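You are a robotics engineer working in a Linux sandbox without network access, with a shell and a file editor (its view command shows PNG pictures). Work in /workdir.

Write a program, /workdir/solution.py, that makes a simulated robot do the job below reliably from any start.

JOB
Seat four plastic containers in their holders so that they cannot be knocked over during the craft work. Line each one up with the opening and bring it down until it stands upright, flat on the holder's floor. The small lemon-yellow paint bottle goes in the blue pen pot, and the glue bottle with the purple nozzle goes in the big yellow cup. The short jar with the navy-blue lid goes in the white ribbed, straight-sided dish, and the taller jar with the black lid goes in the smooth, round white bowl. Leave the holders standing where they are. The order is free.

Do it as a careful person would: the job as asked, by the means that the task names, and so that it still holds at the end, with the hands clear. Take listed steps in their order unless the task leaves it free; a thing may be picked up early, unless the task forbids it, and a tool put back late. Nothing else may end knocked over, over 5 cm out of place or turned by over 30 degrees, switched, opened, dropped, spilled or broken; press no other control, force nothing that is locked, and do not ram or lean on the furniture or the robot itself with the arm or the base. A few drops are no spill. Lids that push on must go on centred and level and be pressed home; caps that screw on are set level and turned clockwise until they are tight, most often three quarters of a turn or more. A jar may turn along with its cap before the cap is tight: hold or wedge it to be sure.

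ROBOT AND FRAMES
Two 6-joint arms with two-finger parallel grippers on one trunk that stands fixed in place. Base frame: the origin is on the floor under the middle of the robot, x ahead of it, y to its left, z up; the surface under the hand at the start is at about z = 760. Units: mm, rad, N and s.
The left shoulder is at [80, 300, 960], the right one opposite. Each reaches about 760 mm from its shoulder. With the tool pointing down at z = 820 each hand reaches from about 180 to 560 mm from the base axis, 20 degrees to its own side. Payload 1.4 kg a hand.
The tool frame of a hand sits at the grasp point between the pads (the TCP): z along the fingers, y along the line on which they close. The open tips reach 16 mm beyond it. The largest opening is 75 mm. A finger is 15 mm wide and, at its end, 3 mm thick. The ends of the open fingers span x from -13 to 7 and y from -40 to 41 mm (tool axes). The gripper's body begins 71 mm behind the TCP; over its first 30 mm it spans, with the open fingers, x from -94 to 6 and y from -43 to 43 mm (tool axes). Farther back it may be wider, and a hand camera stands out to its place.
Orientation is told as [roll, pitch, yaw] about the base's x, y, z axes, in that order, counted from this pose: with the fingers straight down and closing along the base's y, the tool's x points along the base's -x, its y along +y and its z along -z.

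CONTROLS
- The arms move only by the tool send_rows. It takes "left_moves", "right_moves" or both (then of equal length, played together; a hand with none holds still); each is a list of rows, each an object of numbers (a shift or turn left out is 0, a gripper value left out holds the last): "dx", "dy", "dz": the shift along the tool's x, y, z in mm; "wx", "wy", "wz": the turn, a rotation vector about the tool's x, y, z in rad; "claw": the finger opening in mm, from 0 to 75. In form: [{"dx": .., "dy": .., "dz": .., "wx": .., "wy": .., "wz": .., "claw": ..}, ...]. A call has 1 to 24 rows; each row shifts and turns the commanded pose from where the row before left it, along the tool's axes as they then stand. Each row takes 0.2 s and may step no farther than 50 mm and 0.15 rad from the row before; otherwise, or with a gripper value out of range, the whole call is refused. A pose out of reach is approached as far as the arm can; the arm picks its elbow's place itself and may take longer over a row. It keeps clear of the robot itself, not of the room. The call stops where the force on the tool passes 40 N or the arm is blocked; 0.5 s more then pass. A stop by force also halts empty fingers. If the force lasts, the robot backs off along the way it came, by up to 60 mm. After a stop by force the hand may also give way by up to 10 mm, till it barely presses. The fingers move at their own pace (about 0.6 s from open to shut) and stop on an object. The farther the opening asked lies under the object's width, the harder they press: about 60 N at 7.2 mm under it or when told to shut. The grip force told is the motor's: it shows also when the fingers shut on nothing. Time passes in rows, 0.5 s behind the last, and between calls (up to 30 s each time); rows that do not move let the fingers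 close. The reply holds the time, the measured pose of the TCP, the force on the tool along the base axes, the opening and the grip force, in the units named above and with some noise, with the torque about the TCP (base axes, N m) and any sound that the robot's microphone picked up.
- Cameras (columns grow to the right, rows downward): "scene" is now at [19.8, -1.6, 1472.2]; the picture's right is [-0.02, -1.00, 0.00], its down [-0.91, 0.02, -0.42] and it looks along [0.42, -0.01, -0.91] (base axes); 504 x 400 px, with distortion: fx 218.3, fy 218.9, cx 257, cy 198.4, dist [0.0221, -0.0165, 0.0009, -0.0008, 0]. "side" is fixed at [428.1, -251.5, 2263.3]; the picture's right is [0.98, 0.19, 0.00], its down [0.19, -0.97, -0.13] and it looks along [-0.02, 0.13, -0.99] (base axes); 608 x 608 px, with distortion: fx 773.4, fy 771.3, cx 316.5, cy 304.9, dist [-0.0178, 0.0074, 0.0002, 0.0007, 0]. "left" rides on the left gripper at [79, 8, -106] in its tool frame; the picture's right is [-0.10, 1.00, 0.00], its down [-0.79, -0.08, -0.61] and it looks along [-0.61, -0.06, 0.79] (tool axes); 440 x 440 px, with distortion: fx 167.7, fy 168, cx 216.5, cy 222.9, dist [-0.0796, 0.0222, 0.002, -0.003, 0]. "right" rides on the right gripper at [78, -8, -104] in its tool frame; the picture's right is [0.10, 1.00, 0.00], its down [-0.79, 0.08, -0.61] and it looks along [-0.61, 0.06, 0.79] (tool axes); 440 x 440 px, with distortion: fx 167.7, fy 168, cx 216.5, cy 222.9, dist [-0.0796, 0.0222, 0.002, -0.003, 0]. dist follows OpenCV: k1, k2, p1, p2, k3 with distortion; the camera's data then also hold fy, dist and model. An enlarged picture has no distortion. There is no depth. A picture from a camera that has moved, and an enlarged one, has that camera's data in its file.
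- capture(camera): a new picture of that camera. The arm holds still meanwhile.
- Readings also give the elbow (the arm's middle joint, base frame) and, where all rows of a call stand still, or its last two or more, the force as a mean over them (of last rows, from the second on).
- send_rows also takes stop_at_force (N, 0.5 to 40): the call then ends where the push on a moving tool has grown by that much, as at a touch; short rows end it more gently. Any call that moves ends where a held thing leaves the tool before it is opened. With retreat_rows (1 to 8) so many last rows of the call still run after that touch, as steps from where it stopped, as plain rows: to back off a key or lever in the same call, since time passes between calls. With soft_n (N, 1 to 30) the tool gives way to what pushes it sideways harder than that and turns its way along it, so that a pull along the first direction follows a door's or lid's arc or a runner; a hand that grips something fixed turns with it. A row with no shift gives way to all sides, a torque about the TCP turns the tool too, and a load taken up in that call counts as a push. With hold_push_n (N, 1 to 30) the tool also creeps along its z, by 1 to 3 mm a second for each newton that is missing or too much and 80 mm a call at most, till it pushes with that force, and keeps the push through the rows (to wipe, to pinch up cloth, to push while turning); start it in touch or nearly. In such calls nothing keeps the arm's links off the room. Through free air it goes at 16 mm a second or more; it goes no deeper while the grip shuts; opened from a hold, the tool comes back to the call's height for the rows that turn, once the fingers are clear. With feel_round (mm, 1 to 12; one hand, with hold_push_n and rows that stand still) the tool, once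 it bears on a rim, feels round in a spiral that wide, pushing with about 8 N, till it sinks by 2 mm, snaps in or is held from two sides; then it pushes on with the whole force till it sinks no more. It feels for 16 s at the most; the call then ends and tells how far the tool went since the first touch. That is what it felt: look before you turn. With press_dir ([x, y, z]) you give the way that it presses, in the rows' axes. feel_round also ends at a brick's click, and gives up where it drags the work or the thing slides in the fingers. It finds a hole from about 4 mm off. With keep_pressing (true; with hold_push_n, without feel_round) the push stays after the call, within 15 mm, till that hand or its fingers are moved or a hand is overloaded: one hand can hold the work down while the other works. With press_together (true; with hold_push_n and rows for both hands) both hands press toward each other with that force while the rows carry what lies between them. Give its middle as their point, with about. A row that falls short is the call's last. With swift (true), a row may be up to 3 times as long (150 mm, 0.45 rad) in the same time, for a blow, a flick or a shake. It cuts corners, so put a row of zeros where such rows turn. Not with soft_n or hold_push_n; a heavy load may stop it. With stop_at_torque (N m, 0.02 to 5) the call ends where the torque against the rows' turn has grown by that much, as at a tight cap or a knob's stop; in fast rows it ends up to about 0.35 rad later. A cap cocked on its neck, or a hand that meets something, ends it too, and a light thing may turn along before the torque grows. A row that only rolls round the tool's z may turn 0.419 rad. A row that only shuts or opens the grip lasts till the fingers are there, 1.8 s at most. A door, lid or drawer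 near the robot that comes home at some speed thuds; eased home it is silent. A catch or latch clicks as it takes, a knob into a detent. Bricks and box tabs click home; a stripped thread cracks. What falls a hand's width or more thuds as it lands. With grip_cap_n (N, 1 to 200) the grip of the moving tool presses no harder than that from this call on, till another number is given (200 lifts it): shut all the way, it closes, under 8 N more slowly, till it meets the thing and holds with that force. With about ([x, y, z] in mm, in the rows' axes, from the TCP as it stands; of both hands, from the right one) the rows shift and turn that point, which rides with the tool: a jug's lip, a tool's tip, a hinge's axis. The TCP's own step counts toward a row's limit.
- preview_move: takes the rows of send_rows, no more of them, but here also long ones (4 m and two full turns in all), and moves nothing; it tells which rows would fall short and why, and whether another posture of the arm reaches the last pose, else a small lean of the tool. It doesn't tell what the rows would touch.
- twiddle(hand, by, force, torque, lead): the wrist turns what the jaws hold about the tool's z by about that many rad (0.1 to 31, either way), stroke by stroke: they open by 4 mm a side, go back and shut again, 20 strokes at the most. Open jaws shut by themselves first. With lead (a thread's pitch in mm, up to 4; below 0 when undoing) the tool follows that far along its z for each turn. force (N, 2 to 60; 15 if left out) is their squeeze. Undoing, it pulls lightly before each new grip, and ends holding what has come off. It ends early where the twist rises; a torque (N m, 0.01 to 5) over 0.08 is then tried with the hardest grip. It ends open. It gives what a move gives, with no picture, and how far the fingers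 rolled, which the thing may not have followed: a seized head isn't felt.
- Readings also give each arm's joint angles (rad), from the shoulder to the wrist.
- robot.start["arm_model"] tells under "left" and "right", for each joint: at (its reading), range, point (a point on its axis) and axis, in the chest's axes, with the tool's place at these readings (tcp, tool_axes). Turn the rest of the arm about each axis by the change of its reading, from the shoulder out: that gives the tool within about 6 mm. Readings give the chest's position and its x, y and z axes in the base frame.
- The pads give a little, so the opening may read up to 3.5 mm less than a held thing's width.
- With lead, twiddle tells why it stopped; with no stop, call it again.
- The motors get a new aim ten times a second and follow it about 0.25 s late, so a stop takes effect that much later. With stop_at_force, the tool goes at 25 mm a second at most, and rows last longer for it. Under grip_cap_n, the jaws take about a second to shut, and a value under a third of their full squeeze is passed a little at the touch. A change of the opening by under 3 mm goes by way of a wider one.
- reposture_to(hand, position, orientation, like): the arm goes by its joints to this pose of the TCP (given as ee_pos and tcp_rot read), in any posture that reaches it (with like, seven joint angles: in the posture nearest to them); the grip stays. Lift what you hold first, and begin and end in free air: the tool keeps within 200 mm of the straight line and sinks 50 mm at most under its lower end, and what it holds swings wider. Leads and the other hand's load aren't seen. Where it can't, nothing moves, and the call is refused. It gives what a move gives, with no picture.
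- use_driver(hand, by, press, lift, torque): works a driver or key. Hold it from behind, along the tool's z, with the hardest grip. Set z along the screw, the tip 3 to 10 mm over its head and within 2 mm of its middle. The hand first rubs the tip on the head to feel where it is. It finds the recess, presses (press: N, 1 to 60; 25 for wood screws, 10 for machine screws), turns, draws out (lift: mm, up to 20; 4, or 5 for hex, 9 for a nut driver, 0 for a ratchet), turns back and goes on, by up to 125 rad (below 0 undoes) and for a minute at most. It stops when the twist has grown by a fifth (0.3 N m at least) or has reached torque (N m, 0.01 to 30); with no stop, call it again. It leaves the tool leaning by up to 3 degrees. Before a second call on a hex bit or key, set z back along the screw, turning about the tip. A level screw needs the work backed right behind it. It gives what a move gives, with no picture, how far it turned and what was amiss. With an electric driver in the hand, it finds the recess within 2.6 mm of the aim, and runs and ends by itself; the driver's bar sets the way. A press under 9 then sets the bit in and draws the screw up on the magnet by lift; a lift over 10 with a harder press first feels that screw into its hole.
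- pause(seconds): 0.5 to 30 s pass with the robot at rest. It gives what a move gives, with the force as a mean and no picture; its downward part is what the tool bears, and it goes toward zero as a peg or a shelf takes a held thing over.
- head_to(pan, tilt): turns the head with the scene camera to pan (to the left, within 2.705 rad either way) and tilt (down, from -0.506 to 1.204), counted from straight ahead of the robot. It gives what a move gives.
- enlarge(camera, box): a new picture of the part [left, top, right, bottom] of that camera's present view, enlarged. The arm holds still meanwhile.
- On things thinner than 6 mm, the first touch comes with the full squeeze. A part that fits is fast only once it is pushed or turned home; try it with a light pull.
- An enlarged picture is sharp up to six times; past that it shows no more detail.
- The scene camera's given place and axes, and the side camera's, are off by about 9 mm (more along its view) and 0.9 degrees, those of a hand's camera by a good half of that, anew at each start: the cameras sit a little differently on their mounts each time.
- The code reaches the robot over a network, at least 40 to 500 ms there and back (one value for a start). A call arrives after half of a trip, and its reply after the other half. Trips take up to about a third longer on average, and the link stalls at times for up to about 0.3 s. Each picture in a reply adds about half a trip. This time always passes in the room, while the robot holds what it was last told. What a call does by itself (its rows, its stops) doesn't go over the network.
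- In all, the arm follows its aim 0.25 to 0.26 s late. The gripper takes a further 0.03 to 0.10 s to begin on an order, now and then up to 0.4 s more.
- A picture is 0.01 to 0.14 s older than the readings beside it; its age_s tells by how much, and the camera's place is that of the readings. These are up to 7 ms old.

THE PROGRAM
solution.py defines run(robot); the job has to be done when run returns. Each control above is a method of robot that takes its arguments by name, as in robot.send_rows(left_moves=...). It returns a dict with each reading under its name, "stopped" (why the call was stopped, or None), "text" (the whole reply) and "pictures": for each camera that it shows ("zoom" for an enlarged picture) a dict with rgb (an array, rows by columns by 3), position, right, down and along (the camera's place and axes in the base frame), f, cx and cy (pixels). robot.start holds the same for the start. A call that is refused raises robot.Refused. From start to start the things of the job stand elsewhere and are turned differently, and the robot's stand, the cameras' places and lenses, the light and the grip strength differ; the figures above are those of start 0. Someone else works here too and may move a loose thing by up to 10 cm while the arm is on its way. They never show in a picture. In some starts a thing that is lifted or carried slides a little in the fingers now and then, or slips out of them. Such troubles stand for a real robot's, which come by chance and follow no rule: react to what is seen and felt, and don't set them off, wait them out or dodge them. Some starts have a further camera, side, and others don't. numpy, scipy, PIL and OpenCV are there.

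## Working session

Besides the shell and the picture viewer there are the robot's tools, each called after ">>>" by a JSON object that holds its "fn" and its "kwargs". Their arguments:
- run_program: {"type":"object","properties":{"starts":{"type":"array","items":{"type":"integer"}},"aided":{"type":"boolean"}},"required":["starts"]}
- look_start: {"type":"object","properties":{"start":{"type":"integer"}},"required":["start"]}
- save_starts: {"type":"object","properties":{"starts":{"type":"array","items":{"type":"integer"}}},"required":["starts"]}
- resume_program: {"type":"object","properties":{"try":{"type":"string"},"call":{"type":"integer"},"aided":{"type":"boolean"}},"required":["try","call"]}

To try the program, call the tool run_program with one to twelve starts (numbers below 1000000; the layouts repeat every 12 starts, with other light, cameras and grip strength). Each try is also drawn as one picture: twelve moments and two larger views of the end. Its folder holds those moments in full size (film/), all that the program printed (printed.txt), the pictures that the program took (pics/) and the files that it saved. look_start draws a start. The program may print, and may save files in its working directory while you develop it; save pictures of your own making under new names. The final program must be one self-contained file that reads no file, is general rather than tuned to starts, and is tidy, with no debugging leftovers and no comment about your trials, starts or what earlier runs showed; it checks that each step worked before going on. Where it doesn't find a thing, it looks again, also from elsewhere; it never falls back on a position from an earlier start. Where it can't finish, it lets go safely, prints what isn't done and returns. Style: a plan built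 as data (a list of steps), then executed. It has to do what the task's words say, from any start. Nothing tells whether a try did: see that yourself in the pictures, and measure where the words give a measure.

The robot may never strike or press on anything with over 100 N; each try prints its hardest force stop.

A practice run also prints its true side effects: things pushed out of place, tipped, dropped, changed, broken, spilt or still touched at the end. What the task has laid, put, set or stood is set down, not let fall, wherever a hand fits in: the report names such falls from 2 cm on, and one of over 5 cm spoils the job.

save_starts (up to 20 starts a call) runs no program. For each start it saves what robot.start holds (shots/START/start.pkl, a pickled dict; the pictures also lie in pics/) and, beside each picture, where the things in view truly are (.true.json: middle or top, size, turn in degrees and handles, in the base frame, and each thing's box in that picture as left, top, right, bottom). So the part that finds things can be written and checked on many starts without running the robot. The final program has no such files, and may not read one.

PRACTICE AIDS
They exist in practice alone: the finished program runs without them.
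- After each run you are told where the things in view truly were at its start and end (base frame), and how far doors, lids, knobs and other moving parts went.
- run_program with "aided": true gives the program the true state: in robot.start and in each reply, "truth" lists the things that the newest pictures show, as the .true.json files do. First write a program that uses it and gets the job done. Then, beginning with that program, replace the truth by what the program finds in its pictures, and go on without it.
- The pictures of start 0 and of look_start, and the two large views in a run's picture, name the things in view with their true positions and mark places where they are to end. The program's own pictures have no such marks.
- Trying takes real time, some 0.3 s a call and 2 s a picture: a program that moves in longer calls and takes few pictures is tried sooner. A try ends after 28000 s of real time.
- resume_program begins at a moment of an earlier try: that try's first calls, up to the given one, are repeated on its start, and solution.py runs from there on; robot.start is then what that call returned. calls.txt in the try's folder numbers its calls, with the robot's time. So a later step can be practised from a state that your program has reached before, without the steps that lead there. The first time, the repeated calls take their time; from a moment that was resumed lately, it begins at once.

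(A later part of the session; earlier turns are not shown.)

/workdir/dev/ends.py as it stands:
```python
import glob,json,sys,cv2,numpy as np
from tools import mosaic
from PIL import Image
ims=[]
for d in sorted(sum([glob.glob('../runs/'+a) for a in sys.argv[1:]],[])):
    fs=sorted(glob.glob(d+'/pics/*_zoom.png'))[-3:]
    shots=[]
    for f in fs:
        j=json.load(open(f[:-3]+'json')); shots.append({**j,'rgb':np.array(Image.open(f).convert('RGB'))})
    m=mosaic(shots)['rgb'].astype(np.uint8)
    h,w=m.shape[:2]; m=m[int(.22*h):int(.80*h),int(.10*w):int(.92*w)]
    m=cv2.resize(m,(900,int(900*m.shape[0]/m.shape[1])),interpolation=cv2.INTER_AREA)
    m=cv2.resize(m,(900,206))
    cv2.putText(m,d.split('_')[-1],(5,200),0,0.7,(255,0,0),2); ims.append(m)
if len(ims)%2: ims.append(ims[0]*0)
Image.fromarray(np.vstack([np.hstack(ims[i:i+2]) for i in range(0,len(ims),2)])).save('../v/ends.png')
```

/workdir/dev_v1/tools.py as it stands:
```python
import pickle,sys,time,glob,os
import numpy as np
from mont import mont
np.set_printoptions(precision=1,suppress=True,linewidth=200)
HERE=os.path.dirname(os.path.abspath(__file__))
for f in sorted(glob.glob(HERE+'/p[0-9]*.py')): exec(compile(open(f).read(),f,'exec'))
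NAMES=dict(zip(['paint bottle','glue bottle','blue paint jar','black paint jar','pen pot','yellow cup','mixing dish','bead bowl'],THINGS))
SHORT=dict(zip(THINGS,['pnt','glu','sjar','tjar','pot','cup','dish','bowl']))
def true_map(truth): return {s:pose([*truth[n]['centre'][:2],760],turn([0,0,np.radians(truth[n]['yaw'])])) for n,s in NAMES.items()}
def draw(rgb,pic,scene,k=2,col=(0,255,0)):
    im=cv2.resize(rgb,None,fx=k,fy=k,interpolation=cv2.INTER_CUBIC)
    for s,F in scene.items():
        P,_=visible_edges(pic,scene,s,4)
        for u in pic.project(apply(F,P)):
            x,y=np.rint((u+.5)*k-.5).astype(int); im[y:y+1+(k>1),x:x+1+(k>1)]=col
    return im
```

>>> {"fn": "run_program", "kwargs": {"starts": [55,56,57,58,59,60,61,62,63,64,65,66]}}

```text
start 55: the program ran to its end; ended at 242 s after 155 calls; force stops 0; side effects: none; picture: runs/036_start55/film.png
truly, at the start (base frame, mm): paint bottle middle [439.0, 24.0, 806.0], turned -50.0 degrees; pen pot middle [522.0, -175.0, 809.0], turned 173.0 degrees; blue paint jar middle [430.0, 130.0, 788.0], turned -90.0 degrees; mixing dish middle [570.0, 113.0, 783.0], turned -44.0 degrees; glue bottle middle [413.0, -216.0, 847.0], turned -176.0 degrees; yellow cup middle [515.0, -359.0, 835.0], turned -44.0 degrees; black paint jar middle [416.0, 317.0, 804.0], turned 64.0 degrees; bead bowl middle [601.0, 273.0, 785.0], turned 98.0 degrees; black paint lid middle [416.0, 317.0, 845.0], turned 64.0 degrees; blue paint lid middle [430.0, 130.0, 813.0], turned -90.0 degrees; bottle cap middle [439.0, 24.0, 848.0], turned -51.0 degrees; small wooden heart middle [679.0, 410.0, 763.0], turned -80.0 degrees; pine plaque middle [730.0, 270.0, 766.0], turned -90.0 degrees; wooden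 star middle [743.0, 476.0, 763.0], turned -70.0 degrees; fine brush middle [749.0, 141.0, 764.0], turned -2.0 degrees; slatted wooden heart middle [829.0, -218.0, 764.0], turned 154.0 degrees
truly, at the end (base frame, mm): paint bottle middle [524.0, -175.0, 810.0], turned -76.0 degrees; pen pot middle [522.0, -175.0, 809.0], turned 173.0 degrees; blue paint jar middle [572.0, 114.0, 796.0], turned -86.0 degrees; mixing dish middle [570.0, 114.0, 783.0], turned -44.0 degrees; glue bottle middle [517.0, -360.0, 884.0], turned 160.0 degrees; yellow cup middle [517.0, -360.0, 835.0], turned -44.0 degrees; black paint jar middle [601.0, 273.0, 818.0], turned 58.0 degrees; bead bowl middle [601.0, 273.0, 785.0], turned 98.0 degrees

start 56: the program ran to its end; ended at 264 s after 155 calls; force stops 0; side effects: none; picture: runs/036_start56/film.png
truly, at the start (base frame, mm): paint bottle middle [561.0, 46.0, 806.0], turned -157.0 degrees; pen pot middle [483.0, -67.0, 809.0], turned -44.0 degrees; blue paint jar middle [430.0, 180.0, 788.0], turned -90.0 degrees; mixing dish middle [550.0, 159.0, 783.0], turned -15.0 degrees; glue bottle middle [412.0, 35.0, 847.0], turned -15.0 degrees; yellow cup middle [527.0, -252.0, 835.0], turned 58.0 degrees; black paint jar middle [402.0, 345.0, 804.0], turned 144.0 degrees; bead bowl middle [543.0, 421.0, 785.0], turned 102.0 degrees; black paint lid middle [402.0, 345.0, 845.0], turned 144.0 degrees; blue paint lid middle [430.0, 180.0, 813.0], turned -90.0 degrees; bottle cap middle [561.0, 46.0, 848.0], turned -157.0 degrees; small wooden heart middle [679.0, 460.0, 763.0], turned -80.0 degrees; pine plaque middle [730.0, 320.0, 766.0], turned -90.0 degrees; fine brush middle [749.0, 191.0, 764.0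], turned -2.0 degrees; wooden star middle [743.0, 526.0, 763.0], turned -70.0 degrees; wide brush middle [760.0, 146.0, 765.0], turned 2.0 degrees
truly, at the end (base frame, mm): paint bottle middle [486.0, -72.0, 810.0], turned -172.0 degrees; pen pot middle [483.0, -67.0, 809.0], turned -44.0 degrees; blue paint jar middle [547.0, 161.0, 796.0], turned -86.0 degrees; mixing dish middle [550.0, 159.0, 783.0], turned -15.0 degrees; glue bottle middle [527.0, -253.0, 883.0], turned -61.0 degrees; yellow cup middle [527.0, -252.0, 835.0], turned 59.0 degrees; black paint jar middle [543.0, 421.0, 818.0], turned 158.0 degrees; bead bowl middle [543.0, 421.0, 785.0], turned 103.0 degrees; black paint lid middle [543.0, 421.0, 859.0], turned 158.0 degrees

start 57: the program ran to its end; ended at 268 s after 160 calls; force stops 0; side effects: none; picture: runs/036_start57/film.png
truly, at the start (base frame, mm): paint bottle middle [454.0, 39.0, 806.0], turned 167.0 degrees; pen pot middle [503.0, -84.0, 809.0], turned -159.0 degrees; blue paint jar middle [430.0, 180.0, 788.0], turned -90.0 degrees; mixing dish middle [561.0, 43.0, 783.0], turned 91.0 degrees; glue bottle middle [497.0, -193.0, 847.0], turned 52.0 degrees; yellow cup middle [514.0, -344.0, 835.0], turned -111.0 degrees; black paint jar middle [440.0, 444.0, 804.0], turned 134.0 degrees; bead bowl middle [444.0, 302.0, 785.0], turned 101.0 degrees; blue paint lid middle [430.0, 180.0, 813.0], turned -90.0 degrees; black paint lid middle [440.0, 444.0, 845.0], turned 134.0 degrees; bottle cap middle [454.0, 39.0, 848.0], turned 167.0 degrees; small wooden heart middle [679.0, 460.0, 763.0], turned -80.0 degrees; pine plaque middle [730.0, 320.0, 766.0], turned -90.0 degrees; fine brush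 middle [749.0, 191.0, 764.0], turned -2.0 degrees; wooden star middle [743.0, 526.0, 763.0], turned -70.0 degrees; wide brush middle [760.0, 146.0, 765.0], turned 2.0 degrees
truly, at the end (base frame, mm): paint bottle middle [505.0, -84.0, 810.0], turned 151.0 degrees; pen pot middle [503.0, -84.0, 809.0], turned -159.0 degrees; blue paint jar middle [564.0, 42.0, 796.0], turned -116.0 degrees; mixing dish middle [561.0, 43.0, 783.0], turned 91.0 degrees; glue bottle middle [515.0, -345.0, 883.0], turned 39.0 degrees; yellow cup middle [515.0, -345.0, 835.0], turned -111.0 degrees; black paint jar middle [444.0, 302.0, 818.0], turned 108.0 degrees; bead bowl middle [444.0, 302.0, 785.0], turned 101.0 degrees; black paint lid middle [444.0, 302.0, 859.0], turned 108.0 degrees

start 58: the program ran to its end; ended at 268 s after 156 calls; force stops 0; side effects: none; picture: runs/036_start58/film.png
truly, at the start (base frame, mm): paint bottle middle [446.0, 20.0, 806.0], turned -152.0 degrees; pen pot middle [599.0, -116.0, 809.0], turned 164.0 degrees; blue paint jar middle [480.0, 130.0, 788.0], turned -90.0 degrees; mixing dish middle [595.0, 69.0, 783.0], turned -174.0 degrees; glue bottle middle [462.0, -124.0, 847.0], turned -125.0 degrees; yellow cup middle [466.0, -295.0, 835.0], turned -9.0 degrees; black paint jar middle [458.0, 283.0, 804.0], turned -21.0 degrees; bead bowl middle [595.0, 237.0, 785.0], turned 20.0 degrees; black paint lid middle [458.0, 283.0, 845.0], turned -21.0 degrees; blue paint lid middle [480.0, 130.0, 813.0], turned -90.0 degrees; bottle cap middle [446.0, 20.0, 848.0], turned -152.0 degrees; small wooden heart middle [729.0, 410.0, 763.0], turned -80.0 degrees; pine plaque middle [780.0, 270.0, 766.0], turned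 -90.0 degrees; wooden star middle [793.0, 476.0, 763.0], turned -70.0 degrees
truly, at the end (base frame, mm): paint bottle middle [602.0, -115.0, 810.0], turned -179.0 degrees; pen pot middle [599.0, -116.0, 809.0], turned 164.0 degrees; blue paint jar middle [596.0, 69.0, 796.0], turned -86.0 degrees; mixing dish middle [595.0, 69.0, 783.0], turned -174.0 degrees; glue bottle middle [467.0, -295.0, 883.0], turned -153.0 degrees; yellow cup middle [467.0, -295.0, 835.0], turned -9.0 degrees; black paint jar middle [595.0, 237.0, 818.0], turned -27.0 degrees; bead bowl middle [595.0, 237.0, 785.0], turned 20.0 degrees

start 59: the program ran to its end; ended at 313 s after 177 calls; force stops 0; side effects: none; picture: runs/036_start59/film.png
truly, at the start (base frame, mm): paint bottle middle [393.0, -36.0, 806.0], turned 156.0 degrees; pen pot middle [535.0, -67.0, 809.0], turned -29.0 degrees; blue paint jar middle [430.0, 130.0, 788.0], turned -90.0 degrees; mixing dish middle [544.0, 56.0, 783.0], turned -70.0 degrees; glue bottle middle [403.0, -256.0, 847.0], turned -31.0 degrees; yellow cup middle [537.0, -286.0, 835.0], turned -173.0 degrees; black paint jar middle [427.0, 382.0, 804.0], turned 3.0 degrees; bead bowl middle [603.0, 286.0, 785.0], turned -96.0 degrees; black paint lid middle [427.0, 382.0, 845.0], turned 3.0 degrees; blue paint lid middle [430.0, 130.0, 813.0], turned -90.0 degrees; bottle cap middle [393.0, -36.0, 848.0], turned 156.0 degrees; small wooden heart middle [679.0, 410.0, 763.0], turned -80.0 degrees; pine plaque middle [730.0, 270.0, 766.0], turned -90.0 degrees; wooden star middle [743.0, 476.0, 763.0], turned -70.0 degrees; fine brush middle [749.0, 141.0, 764.0], turned -2.0 degrees; wooden tag middle [810.0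, 420.0, 763.0], turned -102.0 degrees
truly, at the end (base frame, mm): paint bottle middle [536.0, -66.0, 810.0], turned 150.0 degrees; pen pot middle [535.0, -67.0, 809.0], turned -29.0 degrees; blue paint jar middle [547.0, 54.0, 796.0], turned -96.0 degrees; mixing dish middle [544.0, 56.0, 783.0], turned -70.0 degrees; glue bottle middle [541.0, -286.0, 883.0], turned -34.0 degrees; yellow cup middle [542.0, -286.0, 835.0], turned -172.0 degrees; black paint jar middle [603.0, 286.0, 818.0], turned -13.0 degrees; bead bowl middle [603.0, 286.0, 785.0], turned -96.0 degrees
lift: the glue bottle slipped out of the fingers

start 60: the program ran to its end; ended at 268 s after 161 calls; force stops 0; side effects: none; picture: runs/036_start60/film.png
truly, at the start (base frame, mm): paint bottle middle [423.0, 22.0, 806.0], turned 131.0 degrees; pen pot middle [552.0, -121.0, 809.0], turned 76.0 degrees; blue paint jar middle [430.0, 130.0, 788.0], turned -90.0 degrees; mixing dish middle [549.0, 76.0, 783.0], turned 47.0 degrees; glue bottle middle [390.0, -71.0, 847.0], turned 177.0 degrees; yellow cup middle [514.0, -398.0, 835.0], turned 78.0 degrees; black paint jar middle [408.0, 361.0, 804.0], turned -92.0 degrees; bead bowl middle [575.0, 293.0, 785.0], turned -85.0 degrees; black paint lid middle [408.0, 361.0, 845.0], turned -92.0 degrees; blue paint lid middle [430.0, 130.0, 813.0], turned -90.0 degrees; bottle cap middle [423.0, 22.0, 848.0], turned 131.0 degrees; small wooden heart middle [679.0, 410.0, 763.0], turned -80.0 degrees; pine plaque middle [730.0, 270.0, 766.0], turned -90.0 degrees; wooden star middle [743.0, 476.0, 763.0], turned -70.0 degrees; fine brush middle [749.0, 141.0, 764.0], turned -2.0 degrees; slatted wooden heart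 middle [829.0, -218.0, 764.0], turned 154.0 degrees
truly, at the end (base frame, mm): paint bottle middle [558.0, -120.0, 810.0], turned 105.0 degrees; pen pot middle [552.0, -121.0, 809.0], turned 76.0 degrees; blue paint jar middle [549.0, 75.0, 796.0], turned -86.0 degrees; mixing dish middle [549.0, 76.0, 783.0], turned 48.0 degrees; glue bottle middle [514.0, -398.0, 884.0], turned 132.0 degrees; yellow cup middle [514.0, -398.0, 835.0], turned 78.0 degrees; black paint jar middle [575.0, 293.0, 818.0], turned -98.0 degrees; bead bowl middle [575.0, 293.0, 785.0], turned -85.0 degrees

start 61: the program ran to its end; ended at 257 s after 150 calls; force stops 0; side effects: none; picture: runs/036_start61/film.png
truly, at the start (base frame, mm): paint bottle middle [570.0, 4.0, 806.0], turned 177.0 degrees; pen pot middle [469.0, -36.0, 809.0], turned 61.0 degrees; blue paint jar middle [430.0, 130.0, 788.0], turned -90.0 degrees; mixing dish middle [550.0, 142.0, 783.0], turned -152.0 degrees; glue bottle middle [393.0, -236.0, 848.0], turned -159.0 degrees; yellow cup middle [525.0, -226.0, 835.0], turned 93.0 degrees; black paint jar middle [380.0, 237.0, 804.0], turned -87.0 degrees; bead bowl middle [592.0, 338.0, 785.0], turned -89.0 degrees; black paint lid middle [380.0, 237.0, 845.0], turned -87.0 degrees; blue paint lid middle [430.0, 130.0, 813.0], turned -90.0 degrees; small wooden heart middle [679.0, 410.0, 763.0], turned -80.0 degrees; bottle cap middle [570.0, 4.0, 848.0], turned 177.0 degrees; pine plaque middle [730.0, 270.0, 766.0], turned -90.0 degrees; fine brush middle [749.0, 141.0, 764.0], turned -2.0 degrees
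truly, at the end (base frame, mm): paint bottle middle [473.0, -40.0, 810.0], turned 151.0 degrees; pen pot middle [469.0, -36.0, 809.0], turned 61.0 degrees; blue paint jar middle [549.0, 142.0, 796.0], turned -89.0 degrees; mixing dish middle [550.0, 142.0, 783.0], turned -152.0 degrees; glue bottle middle [529.0, -225.0, 883.0], turned -157.0 degrees; yellow cup middle [530.0, -225.0, 835.0], turned 93.0 degrees; black paint jar middle [592.0, 338.0, 818.0], turned -72.0 degrees; bead bowl middle [592.0, 338.0, 785.0], turned -89.0 degrees

start 62: the program ran to its end; ended at 322 s after 176 calls; force stops 0; side effects: none; picture: runs/036_start62/film.png
truly, at the start (base frame, mm): paint bottle middle [531.0, -54.0, 806.0], turned -102.0 degrees; pen pot middle [618.0, -137.0, 809.0], turned 177.0 degrees; blue paint jar middle [480.0, 130.0, 788.0], turned -90.0 degrees; mixing dish middle [600.0, 87.0, 783.0], turned -127.0 degrees; glue bottle middle [427.0, -143.0, 847.0], turned 141.0 degrees; yellow cup middle [581.0, -336.0, 835.0], turned -60.0 degrees; black paint jar middle [491.0, 310.0, 804.0], turned -88.0 degrees; bead bowl middle [622.0, 241.0, 785.0], turned -76.0 degrees; black paint lid middle [491.0, 310.0, 845.0], turned -88.0 degrees; blue paint lid middle [480.0, 130.0, 813.0], turned -90.0 degrees; bottle cap middle [531.0, -54.0, 848.0], turned -102.0 degrees; small wooden heart middle [729.0, 410.0, 763.0], turned -80.0 degrees; pine plaque middle [780.0, 270.0, 766.0], turned -90.0 degrees; wooden star middle [793.0, 476.0, 763.0], turned -70.0 degrees
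truly, at the end (base frame, mm): paint bottle middle [623.0, -137.0, 810.0], turned -109.0 degrees; pen pot middle [618.0, -137.0, 809.0], turned 177.0 degrees; blue paint jar middle [599.0, 88.0, 796.0], turned -91.0 degrees; mixing dish middle [600.0, 87.0, 783.0], turned -127.0 degrees; glue bottle middle [582.0, -337.0, 884.0], turned 118.0 degrees; yellow cup middle [582.0, -337.0, 835.0], turned -60.0 degrees; black paint jar middle [622.0, 241.0, 818.0], turned -94.0 degrees; bead bowl middle [622.0, 241.0, 785.0], turned -76.0 degrees
carry: the jar with the navy-blue lid slipped out of the fingers

start 63: the program ran to its end; ended at 324 s after 180 calls; force stops 0; side effects: none; picture: runs/036_start63/film.png
truly, at the start (base frame, mm): paint bottle middle [441.0, 8.0, 806.0], turned -36.0 degrees; pen pot middle [592.0, -109.0, 809.0], turned 48.0 degrees; blue paint jar middle [480.0, 130.0, 788.0], turned -90.0 degrees; mixing dish middle [624.0, 110.0, 783.0], turned -127.0 degrees; glue bottle middle [573.0, -228.0, 847.0], turned -148.0 degrees; yellow cup middle [549.0, -379.0, 835.0], turned -173.0 degrees; black paint jar middle [481.0, 395.0, 804.0], turned -51.0 degrees; bead bowl middle [487.0, 269.0, 785.0], turned -175.0 degrees; black paint lid middle [481.0, 395.0, 845.0], turned -51.0 degrees; blue paint lid middle [480.0, 130.0, 813.0], turned -90.0 degrees; bottle cap middle [441.0, 8.0, 848.0], turned -36.0 degrees; small wooden heart middle [729.0, 410.0, 763.0], turned -80.0 degrees; pine plaque middle [780.0, 270.0, 766.0], turned -90.0 degrees; wooden star middle [793.0, 476.0, 763.0], turned -70.0 degrees
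truly, at the end (base frame, mm): paint bottle middle [596.0, -108.0, 810.0], turned -52.0 degrees; pen pot middle [592.0, -109.0, 809.0], turned 48.0 degrees; blue paint jar middle [622.0, 111.0, 796.0], turned -86.0 degrees; mixing dish middle [624.0, 110.0, 783.0], turned -127.0 degrees; glue bottle middle [551.0, -380.0, 883.0], turned -163.0 degrees; yellow cup middle [552.0, -380.0, 835.0], turned -173.0 degrees; black paint jar middle [487.0, 269.0, 818.0], turned -66.0 degrees; bead bowl middle [487.0, 269.0, 785.0], turned -175.0 degrees
check_hold: the jar with the black lid has slid too far to be carried

start 64: the program ran to its end; ended at 270 s after 150 calls; force stops 0; side effects: none; picture: runs/036_start64/film.png
truly, at the start (base frame, mm): paint bottle middle [451.0, -109.0, 806.0], turned 32.0 degrees; pen pot middle [545.0, -131.0, 809.0], turned -64.0 degrees; blue paint jar middle [430.0, 80.0, 788.0], turned -90.0 degrees; mixing dish middle [538.0, 21.0, 783.0], turned -162.0 degrees; glue bottle middle [407.0, -208.0, 847.0], turned -38.0 degrees; yellow cup middle [475.0, -350.0, 835.0], turned -84.0 degrees; black paint jar middle [438.0, 199.0, 804.0], turned 9.0 degrees; bead bowl middle [566.0, 275.0, 785.0], turned -73.0 degrees; black paint lid middle [438.0, 199.0, 845.0], turned 9.0 degrees; blue paint lid middle [430.0, 80.0, 813.0], turned -90.0 degrees; bottle cap middle [451.0, -109.0, 848.0], turned 32.0 degrees; small wooden heart middle [679.0, 360.0, 763.0], turned -80.0 degrees; pine plaque middle [730.0, 220.0, 766.0], turned -90.0 degrees; wooden star middle [743.0, 426.0, 763.0], turned -70.0 degrees; fine brush middle [749.0, 91.0, 764.0], turned -2.0 degrees; wooden tag middle [810.0, 370.0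, 763.0], turned -102.0 degrees
truly, at the end (base frame, mm): paint bottle middle [548.0, -130.0, 810.0], turned 26.0 degrees; pen pot middle [545.0, -131.0, 809.0], turned -64.0 degrees; blue paint jar middle [539.0, 21.0, 796.0], turned -106.0 degrees; mixing dish middle [538.0, 21.0, 783.0], turned -161.0 degrees; glue bottle middle [477.0, -350.0, 883.0], turned -66.0 degrees; yellow cup middle [477.0, -350.0, 835.0], turned -84.0 degrees; black paint jar middle [566.0, 275.0, 818.0], turned 23.0 degrees; bead bowl middle [566.0, 275.0, 785.0], turned -73.0 degrees

start 65: the program ran to its end; ended at 247 s after 157 calls; force stops 0; side effects: none; picture: runs/036_start65/film.png
truly, at the start (base frame, mm): paint bottle middle [399.0, -18.0, 806.0], turned -168.0 degrees; pen pot middle [529.0, -35.0, 809.0], turned 70.0 degrees; blue paint jar middle [430.0, 130.0, 788.0], turned -90.0 degrees; mixing dish middle [562.0, 111.0, 783.0], turned -118.0 degrees; glue bottle middle [386.0, -238.0, 847.0], turned -89.0 degrees; yellow cup middle [475.0, -354.0, 835.0], turned -177.0 degrees; black paint jar middle [445.0, 328.0, 804.0], turned -141.0 degrees; bead bowl middle [568.0, 299.0, 785.0], turned 4.0 degrees; black paint lid middle [445.0, 328.0, 845.0], turned -141.0 degrees; blue paint lid middle [430.0, 130.0, 813.0], turned -90.0 degrees; bottle cap middle [399.0, -18.0, 848.0], turned -168.0 degrees; small wooden heart middle [679.0, 410.0, 763.0], turned -80.0 degrees; pine plaque middle [730.0, 270.0, 766.0], turned -90.0 degrees; wooden star middle [743.0, 476.0, 763.0], turned -70.0 degrees; fine brush middle [749.0, 141.0, 764.0], turned -2.0 degrees; wooden tag middle [810.0, 420.0, 763.0], turned -102.0 degrees
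truly, at the end (base frame, mm): paint bottle middle [536.0, -33.0, 810.0], turned -174.0 degrees; pen pot middle [529.0, -35.0, 809.0], turned 70.0 degrees; blue paint jar middle [562.0, 113.0, 796.0], turned -86.0 degrees; mixing dish middle [562.0, 112.0, 783.0], turned -118.0 degrees; glue bottle middle [478.0, -353.0, 883.0], turned -109.0 degrees; yellow cup middle [477.0, -353.0, 835.0], turned -178.0 degrees; black paint jar middle [568.0, 299.0, 818.0], turned -147.0 degrees; bead bowl middle [568.0, 299.0, 785.0], turned 3.0 degrees

start 66: the program ran to its end; ended at 303 s after 186 calls; force stops 0; side effects: none; picture: runs/036_start66/film.png
truly, at the start (base frame, mm): paint bottle middle [427.0, 44.0, 806.0], turned 130.0 degrees; pen pot middle [600.0, -157.0, 809.0], turned -52.0 degrees; blue paint jar middle [480.0, 130.0, 788.0], turned -90.0 degrees; mixing dish middle [623.0, 125.0, 783.0], turned -76.0 degrees; glue bottle middle [468.0, -115.0, 847.0], turned -45.0 degrees; yellow cup middle [530.0, -317.0, 835.0], turned -18.0 degrees; black paint jar middle [442.0, 307.0, 804.0], turned 46.0 degrees; bead bowl middle [603.0, 360.0, 785.0], turned 51.0 degrees; black paint lid middle [442.0, 307.0, 845.0], turned 46.0 degrees; blue paint lid middle [480.0, 130.0, 813.0], turned -90.0 degrees; bottle cap middle [427.0, 44.0, 848.0], turned 130.0 degrees; small wooden heart middle [729.0, 410.0, 763.0], turned -80.0 degrees; pine plaque middle [780.0, 270.0, 766.0], turned -90.0 degrees; wooden star middle [793.0, 476.0, 763.0], turned -70.0 degrees
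truly, at the end (base frame, mm): paint bottle middle [605.0, -155.0, 810.0], turned 99.0 degrees; pen pot middle [600.0, -157.0, 809.0], turned -52.0 degrees; blue paint jar middle [622.0, 126.0, 796.0], turned -86.0 degrees; mixing dish middle [623.0, 125.0, 783.0], turned -76.0 degrees; glue bottle middle [533.0, -318.0, 884.0], turned -69.0 degrees; yellow cup middle [533.0, -317.0, 835.0], turned -18.0 degrees; black paint jar middle [603.0, 360.0, 818.0], turned 53.0 degrees; bead bowl middle [603.0, 360.0, 785.0], turned 51.0 degrees
draw_near: the lemon-yellow paint bottle slipped out of the fingers
```

```bash
cd /workdir/dev && python3 ends.py '036_*' && md5sum ../solution.py
```

```text
a82b66d4554afd604e72effdcce6b8b0  ../solution.py
```

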